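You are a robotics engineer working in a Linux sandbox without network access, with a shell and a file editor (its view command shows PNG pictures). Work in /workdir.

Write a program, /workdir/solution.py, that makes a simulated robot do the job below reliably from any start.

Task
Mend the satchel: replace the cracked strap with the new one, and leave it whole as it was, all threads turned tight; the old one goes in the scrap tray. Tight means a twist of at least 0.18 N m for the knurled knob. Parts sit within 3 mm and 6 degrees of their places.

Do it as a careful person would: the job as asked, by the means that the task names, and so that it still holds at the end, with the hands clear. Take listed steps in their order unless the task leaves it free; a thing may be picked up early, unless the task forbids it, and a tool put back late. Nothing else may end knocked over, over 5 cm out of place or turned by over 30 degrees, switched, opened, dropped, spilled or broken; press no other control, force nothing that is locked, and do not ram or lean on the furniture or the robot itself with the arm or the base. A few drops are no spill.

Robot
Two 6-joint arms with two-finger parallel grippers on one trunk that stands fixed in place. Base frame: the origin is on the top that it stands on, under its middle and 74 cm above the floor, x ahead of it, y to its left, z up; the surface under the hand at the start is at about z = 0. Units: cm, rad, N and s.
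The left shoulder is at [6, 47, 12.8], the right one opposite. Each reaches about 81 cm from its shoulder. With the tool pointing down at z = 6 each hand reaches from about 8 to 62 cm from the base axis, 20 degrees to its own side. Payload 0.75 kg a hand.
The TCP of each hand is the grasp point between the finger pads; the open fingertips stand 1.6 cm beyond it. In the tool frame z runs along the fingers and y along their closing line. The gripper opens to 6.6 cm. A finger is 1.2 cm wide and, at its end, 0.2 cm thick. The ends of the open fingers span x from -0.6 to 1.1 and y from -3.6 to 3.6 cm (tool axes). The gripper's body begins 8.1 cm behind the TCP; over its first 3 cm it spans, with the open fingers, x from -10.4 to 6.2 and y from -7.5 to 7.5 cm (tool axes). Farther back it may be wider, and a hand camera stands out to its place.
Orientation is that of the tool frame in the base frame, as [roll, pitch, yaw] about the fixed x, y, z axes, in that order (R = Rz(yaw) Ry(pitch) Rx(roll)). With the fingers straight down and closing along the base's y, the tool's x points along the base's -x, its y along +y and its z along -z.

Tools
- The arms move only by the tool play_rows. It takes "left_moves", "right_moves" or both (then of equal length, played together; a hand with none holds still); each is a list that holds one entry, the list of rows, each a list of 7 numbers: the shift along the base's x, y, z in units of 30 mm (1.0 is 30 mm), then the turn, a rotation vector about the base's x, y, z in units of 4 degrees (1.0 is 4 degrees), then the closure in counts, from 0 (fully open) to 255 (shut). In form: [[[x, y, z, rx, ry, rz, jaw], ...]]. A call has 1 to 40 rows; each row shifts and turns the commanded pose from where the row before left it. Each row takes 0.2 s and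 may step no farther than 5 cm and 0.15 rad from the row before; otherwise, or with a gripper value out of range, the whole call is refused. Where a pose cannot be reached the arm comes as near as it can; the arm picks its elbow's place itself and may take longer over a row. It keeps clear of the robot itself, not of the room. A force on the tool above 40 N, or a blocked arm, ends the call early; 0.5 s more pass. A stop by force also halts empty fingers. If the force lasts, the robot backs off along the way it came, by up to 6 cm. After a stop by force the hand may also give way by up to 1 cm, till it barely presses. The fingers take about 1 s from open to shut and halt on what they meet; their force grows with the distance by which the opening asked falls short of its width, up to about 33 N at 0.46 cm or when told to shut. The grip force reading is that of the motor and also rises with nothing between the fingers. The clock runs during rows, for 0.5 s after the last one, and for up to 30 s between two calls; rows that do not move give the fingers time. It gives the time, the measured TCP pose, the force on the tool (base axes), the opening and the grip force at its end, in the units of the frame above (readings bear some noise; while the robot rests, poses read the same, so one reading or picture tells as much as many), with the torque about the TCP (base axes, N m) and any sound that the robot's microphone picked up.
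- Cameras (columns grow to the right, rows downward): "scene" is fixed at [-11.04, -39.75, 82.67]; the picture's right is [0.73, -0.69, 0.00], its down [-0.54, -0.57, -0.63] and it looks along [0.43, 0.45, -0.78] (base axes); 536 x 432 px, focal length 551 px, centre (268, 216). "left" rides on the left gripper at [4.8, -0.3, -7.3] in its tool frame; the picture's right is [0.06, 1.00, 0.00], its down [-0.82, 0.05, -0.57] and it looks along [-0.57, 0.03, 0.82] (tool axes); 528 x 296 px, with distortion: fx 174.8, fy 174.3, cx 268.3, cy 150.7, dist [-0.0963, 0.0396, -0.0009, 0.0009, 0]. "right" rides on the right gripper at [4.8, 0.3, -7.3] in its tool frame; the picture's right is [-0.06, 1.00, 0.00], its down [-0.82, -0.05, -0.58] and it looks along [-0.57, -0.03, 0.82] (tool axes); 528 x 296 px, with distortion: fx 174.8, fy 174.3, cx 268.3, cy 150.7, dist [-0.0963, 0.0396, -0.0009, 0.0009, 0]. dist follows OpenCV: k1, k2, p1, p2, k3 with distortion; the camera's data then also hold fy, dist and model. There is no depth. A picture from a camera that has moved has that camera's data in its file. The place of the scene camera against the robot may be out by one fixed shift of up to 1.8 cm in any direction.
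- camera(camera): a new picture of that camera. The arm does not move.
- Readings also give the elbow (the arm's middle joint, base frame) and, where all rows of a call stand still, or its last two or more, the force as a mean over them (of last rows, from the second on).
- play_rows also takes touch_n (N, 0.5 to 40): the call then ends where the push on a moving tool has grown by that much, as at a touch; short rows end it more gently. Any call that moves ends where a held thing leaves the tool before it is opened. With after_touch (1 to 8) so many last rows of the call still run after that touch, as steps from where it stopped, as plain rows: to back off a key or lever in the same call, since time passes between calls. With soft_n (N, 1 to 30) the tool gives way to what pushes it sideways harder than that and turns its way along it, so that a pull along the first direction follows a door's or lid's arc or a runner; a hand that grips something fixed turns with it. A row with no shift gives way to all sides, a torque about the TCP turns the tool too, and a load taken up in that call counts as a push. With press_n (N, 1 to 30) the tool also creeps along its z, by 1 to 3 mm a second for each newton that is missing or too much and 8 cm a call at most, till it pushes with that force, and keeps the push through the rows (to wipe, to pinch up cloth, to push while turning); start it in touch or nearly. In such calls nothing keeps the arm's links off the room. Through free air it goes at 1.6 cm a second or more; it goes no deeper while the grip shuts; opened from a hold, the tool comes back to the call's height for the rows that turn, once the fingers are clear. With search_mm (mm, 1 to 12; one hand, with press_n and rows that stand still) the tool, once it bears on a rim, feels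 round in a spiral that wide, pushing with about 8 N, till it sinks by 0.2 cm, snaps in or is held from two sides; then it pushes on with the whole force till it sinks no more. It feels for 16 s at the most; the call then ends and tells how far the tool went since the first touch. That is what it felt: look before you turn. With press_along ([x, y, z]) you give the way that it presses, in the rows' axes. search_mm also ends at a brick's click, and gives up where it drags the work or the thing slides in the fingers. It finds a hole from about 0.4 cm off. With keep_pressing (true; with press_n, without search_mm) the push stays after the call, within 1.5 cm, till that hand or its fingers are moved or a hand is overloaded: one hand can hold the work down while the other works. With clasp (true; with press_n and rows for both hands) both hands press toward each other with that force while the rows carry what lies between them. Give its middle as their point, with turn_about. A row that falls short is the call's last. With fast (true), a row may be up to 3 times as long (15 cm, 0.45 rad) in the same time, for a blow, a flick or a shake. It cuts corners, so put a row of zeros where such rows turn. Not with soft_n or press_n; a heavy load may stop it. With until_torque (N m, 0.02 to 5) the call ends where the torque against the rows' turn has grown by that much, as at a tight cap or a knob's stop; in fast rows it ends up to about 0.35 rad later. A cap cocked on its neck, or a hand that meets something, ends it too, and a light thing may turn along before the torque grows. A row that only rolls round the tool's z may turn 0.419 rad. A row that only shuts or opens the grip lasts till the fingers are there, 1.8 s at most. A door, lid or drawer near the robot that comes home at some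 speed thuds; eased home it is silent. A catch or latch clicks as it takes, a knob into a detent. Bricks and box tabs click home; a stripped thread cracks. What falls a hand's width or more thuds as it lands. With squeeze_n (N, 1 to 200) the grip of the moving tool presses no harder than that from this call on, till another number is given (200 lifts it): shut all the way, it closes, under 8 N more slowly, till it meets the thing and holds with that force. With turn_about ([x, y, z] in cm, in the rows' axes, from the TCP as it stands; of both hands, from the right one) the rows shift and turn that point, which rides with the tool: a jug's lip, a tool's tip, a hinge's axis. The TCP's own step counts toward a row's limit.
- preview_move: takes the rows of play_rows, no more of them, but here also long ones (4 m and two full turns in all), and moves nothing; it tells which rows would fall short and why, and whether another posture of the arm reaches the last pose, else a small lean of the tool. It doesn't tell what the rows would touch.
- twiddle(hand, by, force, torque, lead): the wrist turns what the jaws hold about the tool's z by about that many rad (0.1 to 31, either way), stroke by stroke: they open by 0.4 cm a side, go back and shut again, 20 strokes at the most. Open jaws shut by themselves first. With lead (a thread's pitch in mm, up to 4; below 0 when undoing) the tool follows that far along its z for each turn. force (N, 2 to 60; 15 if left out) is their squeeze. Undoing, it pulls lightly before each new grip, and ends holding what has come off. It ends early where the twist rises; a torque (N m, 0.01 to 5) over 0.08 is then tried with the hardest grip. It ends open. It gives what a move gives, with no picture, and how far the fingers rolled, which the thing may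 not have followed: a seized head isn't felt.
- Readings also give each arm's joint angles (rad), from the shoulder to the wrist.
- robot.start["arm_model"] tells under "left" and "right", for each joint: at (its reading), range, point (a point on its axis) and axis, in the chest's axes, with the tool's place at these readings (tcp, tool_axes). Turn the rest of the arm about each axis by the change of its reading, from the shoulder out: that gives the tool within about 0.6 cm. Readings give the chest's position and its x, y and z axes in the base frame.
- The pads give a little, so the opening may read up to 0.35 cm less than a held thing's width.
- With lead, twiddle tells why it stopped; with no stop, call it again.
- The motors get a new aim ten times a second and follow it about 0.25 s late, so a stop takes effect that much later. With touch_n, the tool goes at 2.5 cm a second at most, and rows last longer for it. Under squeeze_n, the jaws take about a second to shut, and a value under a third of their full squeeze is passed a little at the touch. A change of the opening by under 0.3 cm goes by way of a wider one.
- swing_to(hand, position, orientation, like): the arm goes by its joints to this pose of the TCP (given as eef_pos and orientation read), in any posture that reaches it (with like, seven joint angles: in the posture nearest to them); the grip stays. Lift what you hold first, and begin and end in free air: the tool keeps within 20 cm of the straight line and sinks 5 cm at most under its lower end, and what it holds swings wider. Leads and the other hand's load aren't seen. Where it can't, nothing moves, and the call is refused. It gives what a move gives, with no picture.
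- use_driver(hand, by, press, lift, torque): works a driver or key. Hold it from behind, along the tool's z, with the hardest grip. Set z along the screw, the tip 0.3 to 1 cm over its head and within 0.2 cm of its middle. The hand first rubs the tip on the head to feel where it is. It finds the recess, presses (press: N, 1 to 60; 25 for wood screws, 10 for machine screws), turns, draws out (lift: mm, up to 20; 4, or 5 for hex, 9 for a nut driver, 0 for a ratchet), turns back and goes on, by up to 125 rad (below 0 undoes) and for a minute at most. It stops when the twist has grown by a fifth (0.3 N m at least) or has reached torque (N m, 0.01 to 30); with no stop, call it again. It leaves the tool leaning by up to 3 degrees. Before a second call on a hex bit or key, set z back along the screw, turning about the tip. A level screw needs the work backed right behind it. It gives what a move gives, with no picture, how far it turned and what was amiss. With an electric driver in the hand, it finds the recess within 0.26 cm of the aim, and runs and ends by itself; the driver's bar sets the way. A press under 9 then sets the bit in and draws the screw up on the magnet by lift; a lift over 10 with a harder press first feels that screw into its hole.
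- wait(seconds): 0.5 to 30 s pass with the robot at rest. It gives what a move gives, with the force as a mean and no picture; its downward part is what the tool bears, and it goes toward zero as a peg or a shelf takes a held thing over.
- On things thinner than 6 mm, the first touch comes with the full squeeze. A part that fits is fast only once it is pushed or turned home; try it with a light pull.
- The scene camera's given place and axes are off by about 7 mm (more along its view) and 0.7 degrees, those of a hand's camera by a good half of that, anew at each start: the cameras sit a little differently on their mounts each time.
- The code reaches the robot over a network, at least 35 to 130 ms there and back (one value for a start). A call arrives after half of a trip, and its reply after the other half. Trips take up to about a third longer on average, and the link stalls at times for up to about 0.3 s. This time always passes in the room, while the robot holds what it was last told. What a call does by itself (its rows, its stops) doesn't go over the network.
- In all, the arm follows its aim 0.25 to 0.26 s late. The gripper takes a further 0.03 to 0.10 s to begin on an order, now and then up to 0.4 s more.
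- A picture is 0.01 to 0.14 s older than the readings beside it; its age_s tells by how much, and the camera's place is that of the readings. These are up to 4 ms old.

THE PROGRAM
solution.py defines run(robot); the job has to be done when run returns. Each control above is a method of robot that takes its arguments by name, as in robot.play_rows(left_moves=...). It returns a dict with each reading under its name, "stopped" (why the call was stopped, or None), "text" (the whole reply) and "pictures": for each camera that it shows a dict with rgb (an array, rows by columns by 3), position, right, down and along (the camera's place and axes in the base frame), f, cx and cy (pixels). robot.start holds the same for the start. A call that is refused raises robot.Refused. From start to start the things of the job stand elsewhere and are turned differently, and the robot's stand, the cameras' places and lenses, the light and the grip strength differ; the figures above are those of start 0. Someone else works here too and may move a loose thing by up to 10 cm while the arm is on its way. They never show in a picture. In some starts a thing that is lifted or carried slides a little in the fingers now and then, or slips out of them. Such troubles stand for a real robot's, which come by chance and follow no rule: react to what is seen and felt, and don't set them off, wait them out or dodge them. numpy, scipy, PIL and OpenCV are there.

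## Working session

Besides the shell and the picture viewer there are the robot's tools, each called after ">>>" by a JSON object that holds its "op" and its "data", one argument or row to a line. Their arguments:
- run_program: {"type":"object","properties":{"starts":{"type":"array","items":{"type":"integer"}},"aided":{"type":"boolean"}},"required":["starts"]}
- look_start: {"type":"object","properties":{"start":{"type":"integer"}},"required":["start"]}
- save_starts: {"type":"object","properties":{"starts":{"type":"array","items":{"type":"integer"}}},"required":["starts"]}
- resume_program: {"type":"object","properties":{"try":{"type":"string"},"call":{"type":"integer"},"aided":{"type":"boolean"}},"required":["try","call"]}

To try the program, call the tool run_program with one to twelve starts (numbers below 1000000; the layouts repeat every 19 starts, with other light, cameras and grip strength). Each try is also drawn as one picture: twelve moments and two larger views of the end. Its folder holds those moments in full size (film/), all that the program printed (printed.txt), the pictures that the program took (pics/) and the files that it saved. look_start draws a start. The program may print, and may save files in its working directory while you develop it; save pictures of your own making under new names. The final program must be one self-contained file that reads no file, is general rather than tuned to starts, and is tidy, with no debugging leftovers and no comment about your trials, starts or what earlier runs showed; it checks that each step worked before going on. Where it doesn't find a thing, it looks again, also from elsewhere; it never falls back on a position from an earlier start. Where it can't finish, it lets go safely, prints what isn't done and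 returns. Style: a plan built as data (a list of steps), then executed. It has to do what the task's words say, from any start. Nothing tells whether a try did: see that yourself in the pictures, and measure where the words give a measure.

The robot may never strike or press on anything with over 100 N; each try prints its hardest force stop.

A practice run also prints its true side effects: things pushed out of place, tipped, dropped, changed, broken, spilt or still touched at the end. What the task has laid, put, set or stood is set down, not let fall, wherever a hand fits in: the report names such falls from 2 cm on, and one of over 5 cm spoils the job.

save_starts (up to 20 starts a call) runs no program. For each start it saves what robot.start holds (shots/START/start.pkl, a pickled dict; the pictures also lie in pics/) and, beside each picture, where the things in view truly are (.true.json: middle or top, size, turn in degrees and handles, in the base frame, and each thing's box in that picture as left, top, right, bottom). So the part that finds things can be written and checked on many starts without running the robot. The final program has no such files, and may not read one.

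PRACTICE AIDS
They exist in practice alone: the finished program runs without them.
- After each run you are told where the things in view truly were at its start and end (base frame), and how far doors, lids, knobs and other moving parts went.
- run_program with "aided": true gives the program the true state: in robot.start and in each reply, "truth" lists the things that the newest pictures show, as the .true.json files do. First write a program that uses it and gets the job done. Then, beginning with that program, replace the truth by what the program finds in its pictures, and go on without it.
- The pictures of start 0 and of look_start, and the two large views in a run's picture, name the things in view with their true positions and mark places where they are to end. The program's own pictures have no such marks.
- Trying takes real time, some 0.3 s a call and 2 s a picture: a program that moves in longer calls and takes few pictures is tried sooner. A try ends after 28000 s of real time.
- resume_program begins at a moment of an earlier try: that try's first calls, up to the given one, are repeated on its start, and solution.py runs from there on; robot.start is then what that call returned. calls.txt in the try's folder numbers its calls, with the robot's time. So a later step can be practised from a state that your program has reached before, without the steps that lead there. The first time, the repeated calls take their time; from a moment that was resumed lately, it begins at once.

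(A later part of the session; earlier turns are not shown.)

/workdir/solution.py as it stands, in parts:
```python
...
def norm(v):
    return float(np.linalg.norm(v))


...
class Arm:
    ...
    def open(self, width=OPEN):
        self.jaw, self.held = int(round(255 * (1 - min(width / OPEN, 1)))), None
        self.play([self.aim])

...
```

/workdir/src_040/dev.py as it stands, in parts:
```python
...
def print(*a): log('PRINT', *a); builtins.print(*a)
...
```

>>> {"op": "run_program", "data": {
  "starts": [212,213,214,215,216,217,218],
  "aided": false
}}

```text
start 212: the program ran to its end; ended at 860 s after 542 calls; force stops 0; side effects: none; picture: runs/043_start212/film.png
truly, at the start (base frame, cm): leather satchel middle [30.1, 0.9, 3.6], turned -105.0 degrees; new strap middle [47.4, -31.2, 1.3], turned -30.0 degrees; knurled knob middle [27.2, 1.7, 7.2], turned -105.0 degrees; cracked strap middle [24.6, 2.3, 6.6], turned -105.0 degrees; scrap tray top [37.4, 26.6, 0.4], turned -94.0 degrees; strap rest middle [40.3, -26.4, 0.9], turned -91.0 degrees; scrap tray middle [37.4, 26.6, 1.3], turned -94.0 degrees; leaflet middle [61.7, 6.8, 13.3], turned -83.0 degrees
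truly, at the end (base frame, cm): leather satchel middle [29.8, 0.1, 3.6], turned -105.0 degrees; new strap middle [24.3, 1.6, 6.6], turned -105.0 degrees; knurled knob middle [26.9, 0.9, 7.2], turned -168.0 degrees; cracked strap middle [37.6, 26.5, 1.0], turned -94.0 degrees; scrap tray top [37.4, 26.6, 0.4], turned -94.0 degrees; scrap tray middle [37.4, 26.6, 1.3], turned -94.0 degrees; strap rest middle [40.3, -26.4, 0.9], turned -91.0 degrees; leaflet middle [61.7, 6.8, 13.3], turned -83.0 degrees; leaflet middle [39.9, 70.5, 13.3], turned -90.0 degrees
The satchel is mended.

start 213: the program ran to its end; ended at 907 s after 595 calls; force stops 0; side effects: none; picture: runs/043_start213/film.png
truly, at the start (base frame, cm): leather satchel middle [26.9, -4.7, 3.6], turned -75.0 degrees; new strap middle [36.1, -35.0, 1.4], turned 96.0 degrees; knurled knob middle [24.1, -5.5, 7.2], turned -75.0 degrees; cracked strap middle [21.5, -6.2, 6.6], turned -75.0 degrees; scrap tray top [32.6, 19.2, 0.4], turned -97.0 degrees; scrap tray middle [32.6, 19.2, 1.3], turned -97.0 degrees; leaflet middle [57.8, 3.1, 13.3], turned -85.0 degrees; strap rest middle [31.9, -31.2, 0.9], turned -94.0 degrees
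truly, at the end (base frame, cm): leather satchel middle [26.7, -5.2, 3.6], turned -74.0 degrees; new strap middle [21.2, -6.7, 6.6], turned -74.0 degrees; knurled knob middle [23.8, -6.0, 7.2], turned -102.0 degrees; cracked strap middle [32.8, 19.0, 1.0], turned -97.0 degrees; scrap tray top [32.6, 19.2, 0.4], turned -97.0 degrees; strap rest middle [31.9, -31.2, 0.9], turned -94.0 degrees; scrap tray middle [32.6, 19.2, 1.3], turned -97.0 degrees; leaflet middle [39.9, 65.5, 13.3], turned -90.0 degrees; leaflet middle [57.8, 3.1, 13.3], turned -85.0 degrees
Could not start the knob on its thread: stopped in row 4 (right hand): the held thing left the tool; the commanded pose is now the measured one.
Could not start the knob on its thread: the knob has not taken on its thread.
The satchel is mended.

start 214: the program ran to its end; ended at 900 s after 603 calls; force stops 0; side effects: none; picture: runs/043_start214/film.png
truly, at the start (base frame, cm): leather satchel middle [29.7, -1.2, 3.6], turned -86.0 degrees; new strap middle [22.3, -29.0, 1.4], turned 18.0 degrees; knurled knob middle [26.7, -1.4, 7.2], turned -86.0 degrees; cracked strap middle [24.1, -1.6, 6.6], turned -86.0 degrees; scrap tray top [20.7, 24.0, 0.4], turned -91.0 degrees; strap rest middle [29.1, -27.1, 0.9], turned -73.0 degrees; leaflet middle [53.9, -5.2, 13.3], turned -90.0 degrees; scrap tray middle [20.7, 24.0, 1.3], turned -91.0 degrees
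truly, at the end (base frame, cm): leather satchel middle [29.3, -1.9, 3.6], turned -86.0 degrees; new strap middle [23.7, -2.3, 6.6], turned -86.0 degrees; knurled knob middle [26.3, -2.1, 7.2], turned -135.0 degrees; cracked strap middle [20.7, 23.8, 1.0], turned -91.0 degrees; scrap tray top [20.7, 24.0, 0.4], turned -91.0 degrees; strap rest middle [29.1, -27.1, 0.9], turned -73.0 degrees; scrap tray middle [20.7, 24.0, 1.3], turned -91.0 degrees; leaflet middle [53.9, -5.2, 13.3], turned -90.0 degrees; leaflet middle [29.9, 65.5, 13.3], turned -90.0 degrees
Could not start the knob on its thread: the knob has not taken on its thread.
The satchel is mended.

start 215: the program ran to its end; ended at 785 s after 521 calls; force stops 0; side effects: none; picture: runs/043_start215/film.png
truly, at the start (base frame, cm): leather satchel middle [29.8, 0.8, 3.6], turned -104.0 degrees; new strap middle [28.6, -26.5, 1.7], turned -15.0 degrees; knurled knob middle [26.9, 1.5, 7.2], turned -104.0 degrees; cracked strap middle [24.3, 2.1, 6.6], turned -104.0 degrees; scrap tray top [35.5, 28.9, 0.4], turned -88.0 degrees; strap rest middle [34.8, -21.9, 0.9], turned -94.0 degrees; scrap tray middle [35.5, 28.9, 1.3], turned -88.0 degrees; leaflet middle [61.8, 2.5, 13.3], turned -96.0 degrees
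truly, at the end (base frame, cm): leather satchel middle [29.5, 0.2, 3.6], turned -103.0 degrees; new strap middle [24.0, 1.5, 6.6], turned -103.0 degrees; knurled knob middle [26.6, 0.9, 7.2], turned -158.0 degrees; cracked strap middle [35.8, 28.8, 1.0], turned -88.0 degrees; scrap tray top [35.5, 28.9, 0.4], turned -88.0 degrees; scrap tray middle [35.5, 28.9, 1.3], turned -88.0 degrees; strap rest middle [34.8, -21.9, 0.9], turned -94.0 degrees; leaflet middle [61.8, 2.5, 13.3], turned -96.0 degrees; leaflet middle [39.9, 70.5, 13.3], turned -90.0 degrees
The satchel is mended.

start 216: the program ran to its end; ended at 802 s after 553 calls; force stops 0; side effects: none; picture: runs/043_start216/film.png
truly, at the start (base frame, cm): leather satchel middle [28.9, -6.9, 3.6], turned -95.0 degrees; new strap middle [43.6, -29.5, 1.7], turned -46.0 degrees; knurled knob middle [25.9, -6.6, 7.2], turned -95.0 degrees; cracked strap middle [23.3, -6.4, 6.6], turned -95.0 degrees; scrap tray top [26.9, 21.8, 0.4], turned -87.0 degrees; scrap tray middle [26.9, 21.8, 1.3], turned -87.0 degrees; strap rest middle [36.7, -31.5, 0.9], turned -78.0 degrees; leaflet middle [63.5, -14.3, 13.3], turned -95.0 degrees
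truly, at the end (base frame, cm): leather satchel middle [27.9, -7.9, 3.6], turned -94.0 degrees; new strap middle [22.3, -7.4, 6.6], turned -94.0 degrees; knurled knob middle [24.9, -7.7, 7.2], turned -143.0 degrees; cracked strap middle [27.1, 21.6, 1.0], turned -87.0 degrees; scrap tray top [26.9, 21.8, 0.4], turned -87.0 degrees; strap rest middle [36.7, -31.5, 0.9], turned -78.0 degrees; scrap tray middle [26.9, 21.8, 1.3], turned -87.0 degrees; leaflet middle [63.5, -14.3, 13.3], turned -95.0 degrees; leaflet middle [39.9, 65.5, 13.3], turned -90.0 degrees; type holder middle [16.0, 65.5, 1.2], turned -90.0 degrees
Could not take off the cracked strap: stopped in row 7 (left hand): the held thing left the tool; the commanded pose is now the measured one.
Could not take off the cracked strap: the fingers shut at 0.0 cm, not at 3.5 cm.
The satchel is mended.

start 217: the program ran to its end; ended at 837 s after 553 calls; force stops 0; side effects: none; picture: runs/043_start217/film.png
truly, at the start (base frame, cm): leather satchel middle [33.6, -7.6, 3.6], turned -90.0 degrees; new strap middle [39.6, -34.0, 1.4], turned 91.0 degrees; knurled knob middle [30.6, -7.6, 7.2], turned -90.0 degrees; cracked strap middle [28.0, -7.6, 6.6], turned -90.0 degrees; strap rest middle [37.8, -37.6, 0.9], turned -99.0 degrees; scrap tray middle [38.9, 15.0, 1.3], turned -88.0 degrees; leaflet middle [59.8, -18.8, 13.3], turned -85.0 degrees
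truly, at the end (base frame, cm): leather satchel middle [33.2, -8.1, 3.6], turned -89.0 degrees; new strap middle [27.5, -8.1, 6.6], turned -89.0 degrees; knurled knob middle [30.2, -8.1, 7.2], turned -132.0 degrees; cracked strap middle [39.2, 14.8, 1.0], turned -88.0 degrees; scrap tray top [38.9, 15.0, 0.4], turned -88.0 degrees; strap rest middle [37.8, -37.6, 0.9], turned -99.0 degrees; scrap tray middle [38.9, 15.0, 1.3], turned -88.0 degrees; leaflet middle [59.8, -18.8, 13.3], turned -85.0 degrees; leaflet middle [39.9, 60.5, 13.3], turned -90.0 degrees
The satchel is mended.

start 218: the program ran to its end; ended at 854 s after 526 calls; force stops 0; side effects: none; picture: runs/043_start218/film.png
truly, at the start (base frame, cm): leather satchel middle [26.2, -3.7, 3.6], turned -107.0 degrees; new strap middle [14.4, -23.9, 1.1], turned 96.0 degrees; knurled knob middle [23.3, -2.8, 7.2], turned -107.0 degrees; cracked strap middle [20.8, -2.0, 6.6], turned -107.0 degrees; scrap tray top [27.9, 21.6, 0.4], turned -90.0 degrees; strap rest middle [17.7, -28.7, 0.9], turned -83.0 degrees; leaflet middle [53.9, -2.4, 13.3], turned -89.0 degrees; scrap tray middle [27.9, 21.6, 1.3], turned -90.0 degrees
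truly, at the end (base frame, cm): leather satchel middle [25.8, -4.2, 3.6], turned -107.0 degrees; new strap middle [20.3, -2.7, 6.6], turned -106.0 degrees; knurled knob middle [22.9, -3.4, 7.2], turned -179.0 degrees; cracked strap middle [28.0, 21.3, 1.0], turned -90.0 degrees; scrap tray top [27.9, 21.5, 0.4], turned -90.0 degrees; scrap tray middle [27.9, 21.5, 1.3], turned -90.0 degrees; strap rest middle [17.7, -28.6, 0.9], turned -83.0 degrees; leaflet middle [53.9, -2.4, 13.3], turned -89.0 degrees; leaflet middle [29.9, 65.5, 13.3], turned -90.0 degrees
The satchel is mended.
```

```bash
cd /workdir; python - <<'E'
import glob, numpy as np
from PIL import Image, ImageDraw
dirs=sorted(glob.glob('runs/040_start*'))+sorted(glob.glob('runs/043_start*'))
W,H=300,296
im=Image.new('RGB',(5*W,4*H))
for i,d in enumerate(dirs):
    f=sorted(glob.glob(d+'/pics/*.png'))[-1]
    p=Image.open(f).convert('RGB').crop((114,0,414,296))
    ImageDraw.Draw(p).text((4,4),d[-3:],fill=(0,255,0))
    im.paste(p,((i%5)*W,(i//5)*H))
im.save('my/final_closeups.png')
# start, satchel start xy, end xy, yaw, new strap end xy yaw, knob end xy, cracked strap start xy, satchel start yaw, knob start xy
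R={200:((23.6,-4.6,-72),(18.2,-6.3),(20.7,-5.5),(23.3,-5.1,-72),(17.9,-6.8,-72),(20.4,-6.0)),
201:((22.7,-1.9,-93),(17.0,-1.7),(19.7,-1.8),(22.4,-2.7,-92),(16.7,-2.4,-92),(19.4,-2.6)),
202:((22.7,-0.7,-115),(17.6,1.7),(20.0,0.6),(22.4,-1.1,-114),(17.2,1.2,-114),(19.7,0.1)),
203:((26.5,1.6,-71),(21.2,-0.3),(23.7,0.6),(26.1,0.8,-71),(20.7,-1.0,-71),(23.2,-0.2)),
204:((24.2,-0.8,-75),(18.8,-2.3),(21.3,-1.6),(24.1,0.3,-76),(18.6,-1.0,-76),(21.2,-0.5)),
205:((28.1,0.5,-63),(23.1,-2.0),(25.4,-0.8),(27.7,-0.3,-63),(22.6,-2.8,-63),(25.0,-1.7)),
206:((25.0,-1.4,-91),(19.4,-1.3),(22.0,-1.4),(24.5,-2.5,-91),(18.8,-2.4,-91),(21.5,-2.5)),
207:((32.9,-8.2,-86),(27.3,-8.6),(29.9,-8.4),(32.9,-9.3,-85),(27.2,-9.8,-85),(29.9,-9.5)),
208:((35.8,-0.4,-103),(30.3,0.9),(32.9,0.3),(34.9,-1.7,-102),(29.4,-0.6,-102),(32.0,-1.1)),
209:((35.8,-0.3,-89),(30.2,-0.4),(32.8,-0.3),(35.1,-1.2,-89),(29.4,-1.3,-89),(32.1,-1.2)),
210:((23.0,-5.1,-104),(17.5,-3.8),(20.1,-4.4),(22.7,-5.5,-104),(17.3,-4.2,-104),(19.8,-4.8)),
211:((27.3,1.1,-72),(22.0,-0.6),(24.5,0.1),(26.6,0.0,-71),(21.3,-1.9,-71),(23.8,-1.0)),
212:((30.1,0.9,-105),(24.6,2.3),(27.2,1.7),(29.8,0.1,-105),(24.3,1.6,-105),(26.9,0.9)),
213:((26.9,-4.7,-75),(21.5,-6.2),(24.1,-5.5),(26.7,-5.2,-74),(21.2,-6.7,-74),(23.8,-6.0)),
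214:((29.7,-1.2,-86),(24.1,-1.6),(26.7,-1.4),(29.3,-1.9,-86),(23.7,-2.3,-86),(26.3,-2.1)),
215:((29.8,0.8,-104),(24.3,2.1),(26.9,1.5),(29.5,0.2,-103),(24.0,1.5,-103),(26.6,0.9)),
216:((28.9,-6.9,-95),(23.3,-6.4),(25.9,-6.6),(27.9,-7.9,-94),(22.3,-7.4,-94),(24.9,-7.7)),
217:((33.6,-7.6,-90),(28.0,-7.6),(30.6,-7.6),(33.2,-8.1,-89),(27.5,-8.1,-89),(30.2,-8.1)),
218:((26.2,-3.7,-107),(20.8,-2.0),(23.3,-2.8),(25.8,-4.2,-107),(20.3,-2.7,-106),(22.9,-3.4))}
def loc(s,p):
    a=np.radians(s[2]); d=np.subtract(p[:2],s[:2]); return np.array([[np.cos(a),np.sin(a)],[-np.sin(a),np.cos(a)]])@d
for k,(s0,c0,k0,s1,n1,k1) in R.items():
    print(k,'strap mm %.1f'%(10*np.linalg.norm(loc(s1,n1)-loc(s0,c0))),'deg',n1[2]-s1[2],'knob mm %.1f'%(10*np.linalg.norm(loc(s1,k1)-loc(s0,k0))),'satchel moved cm %.1f'%np.hypot(s1[0]-s0[0],s1[1]-s0[1]))
E
md5sum solution.py runs/043_start218/solution.py
```

```text
200 strap mm 0.0 deg 0 knob mm 0.0 satchel moved cm 0.6
201 strap mm 2.0 deg 0 knob mm 0.5 satchel moved cm 0.9
202 strap mm 0.6 deg 0 knob mm 0.6 satchel moved cm 0.5
203 strap mm 1.4 deg 0 knob mm 1.0 satchel moved cm 0.9
204 strap mm 1.3 deg 0 knob mm 0.5 satchel moved cm 1.1
205 strap mm 1.0 deg 0 knob mm 1.0 satchel moved cm 0.9
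206 strap mm 1.0 deg 0 knob mm 0.0 satchel moved cm 1.2
207 strap mm 1.1 deg 0 knob mm 0.5 satchel moved cm 1.1
208 strap mm 1.1 deg 0 knob mm 0.5 satchel moved cm 1.6
209 strap mm 1.0 deg 0 knob mm 0.0 satchel moved cm 1.1
210 strap mm 1.0 deg 0 knob mm 0.0 satchel moved cm 0.5
211 strap mm 1.1 deg 0 knob mm 0.5 satchel moved cm 1.3
212 strap mm 1.0 deg 0 knob mm 0.0 satchel moved cm 0.9
213 strap mm 1.6 deg 0 knob mm 1.2 satchel moved cm 0.5
214 strap mm 0.0 deg 0 knob mm 0.0 satchel moved cm 0.8
215 strap mm 1.0 deg 0 knob mm 0.5 satchel moved cm 0.7
216 strap mm 1.0 deg 0 knob mm 0.5 satchel moved cm 1.4
217 strap mm 1.4 deg 0 knob mm 0.5 satchel moved cm 0.6
218 strap mm 2.2 deg 1 knob mm 1.0 satchel moved cm 0.6
59e5e9294bade3b35e2f6727c33864ae  solution.py
59e5e9294bade3b35e2f6727c33864ae  runs/043_start218/solution.py
```

View /workdir/my/final_closeups.png

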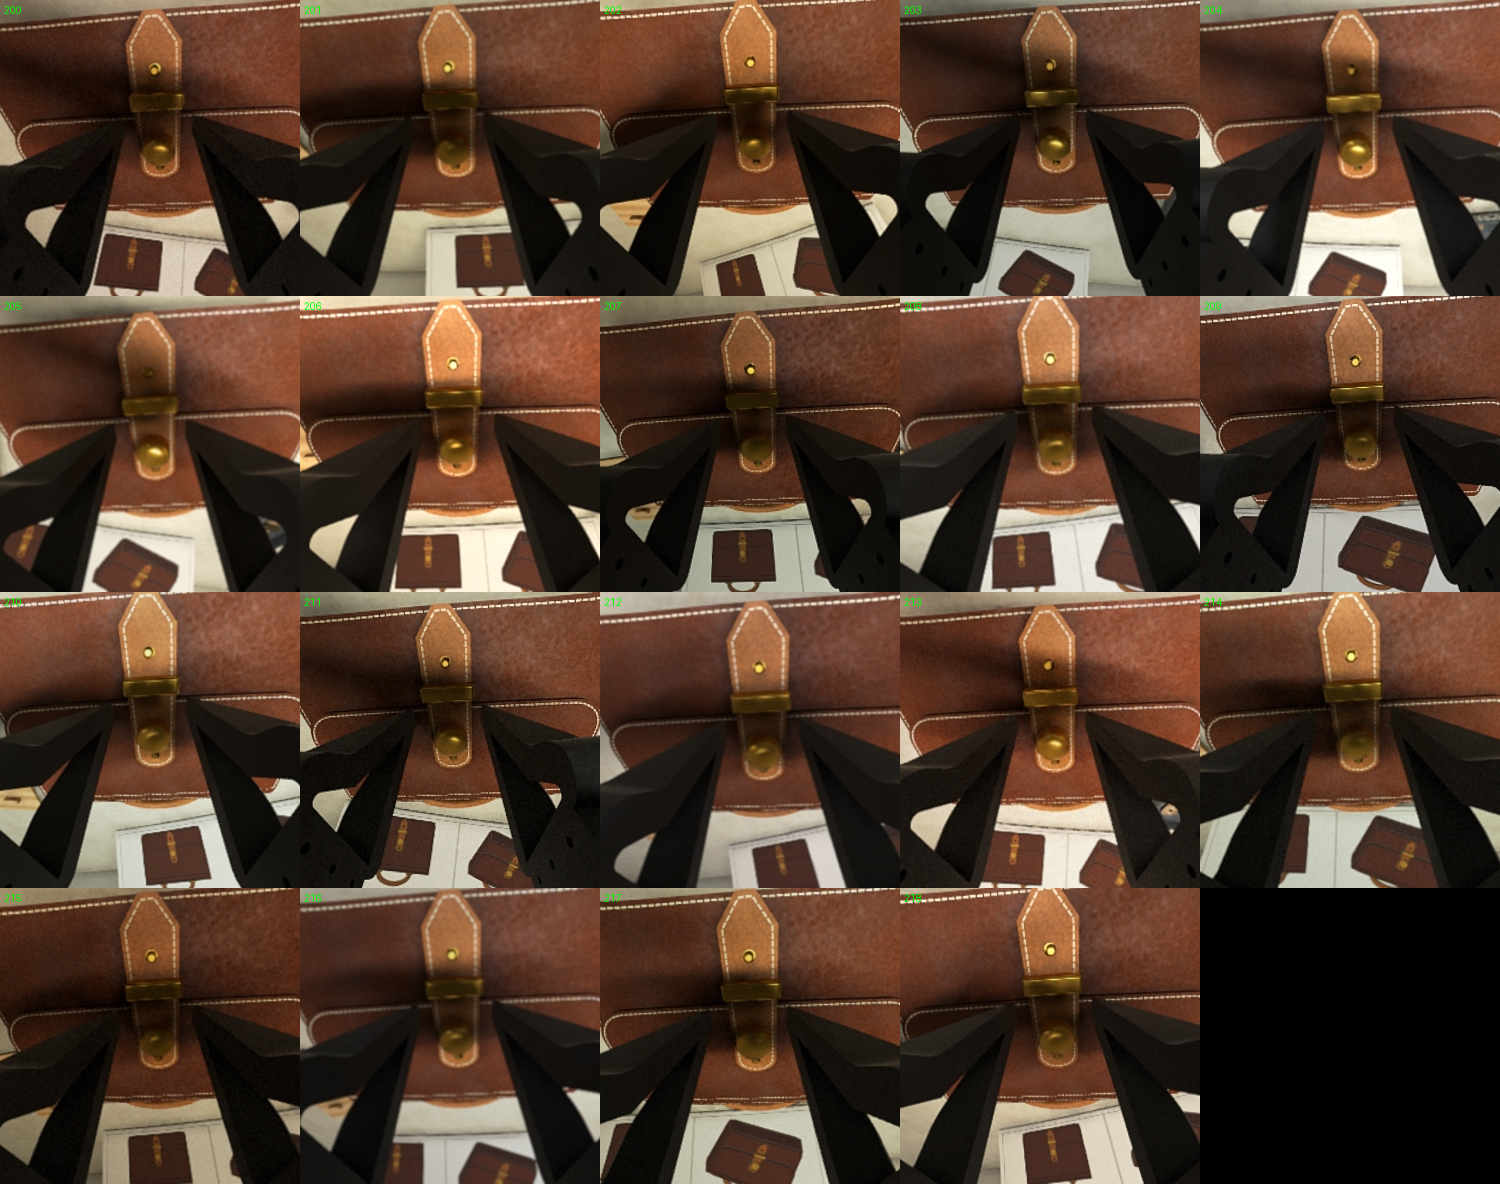

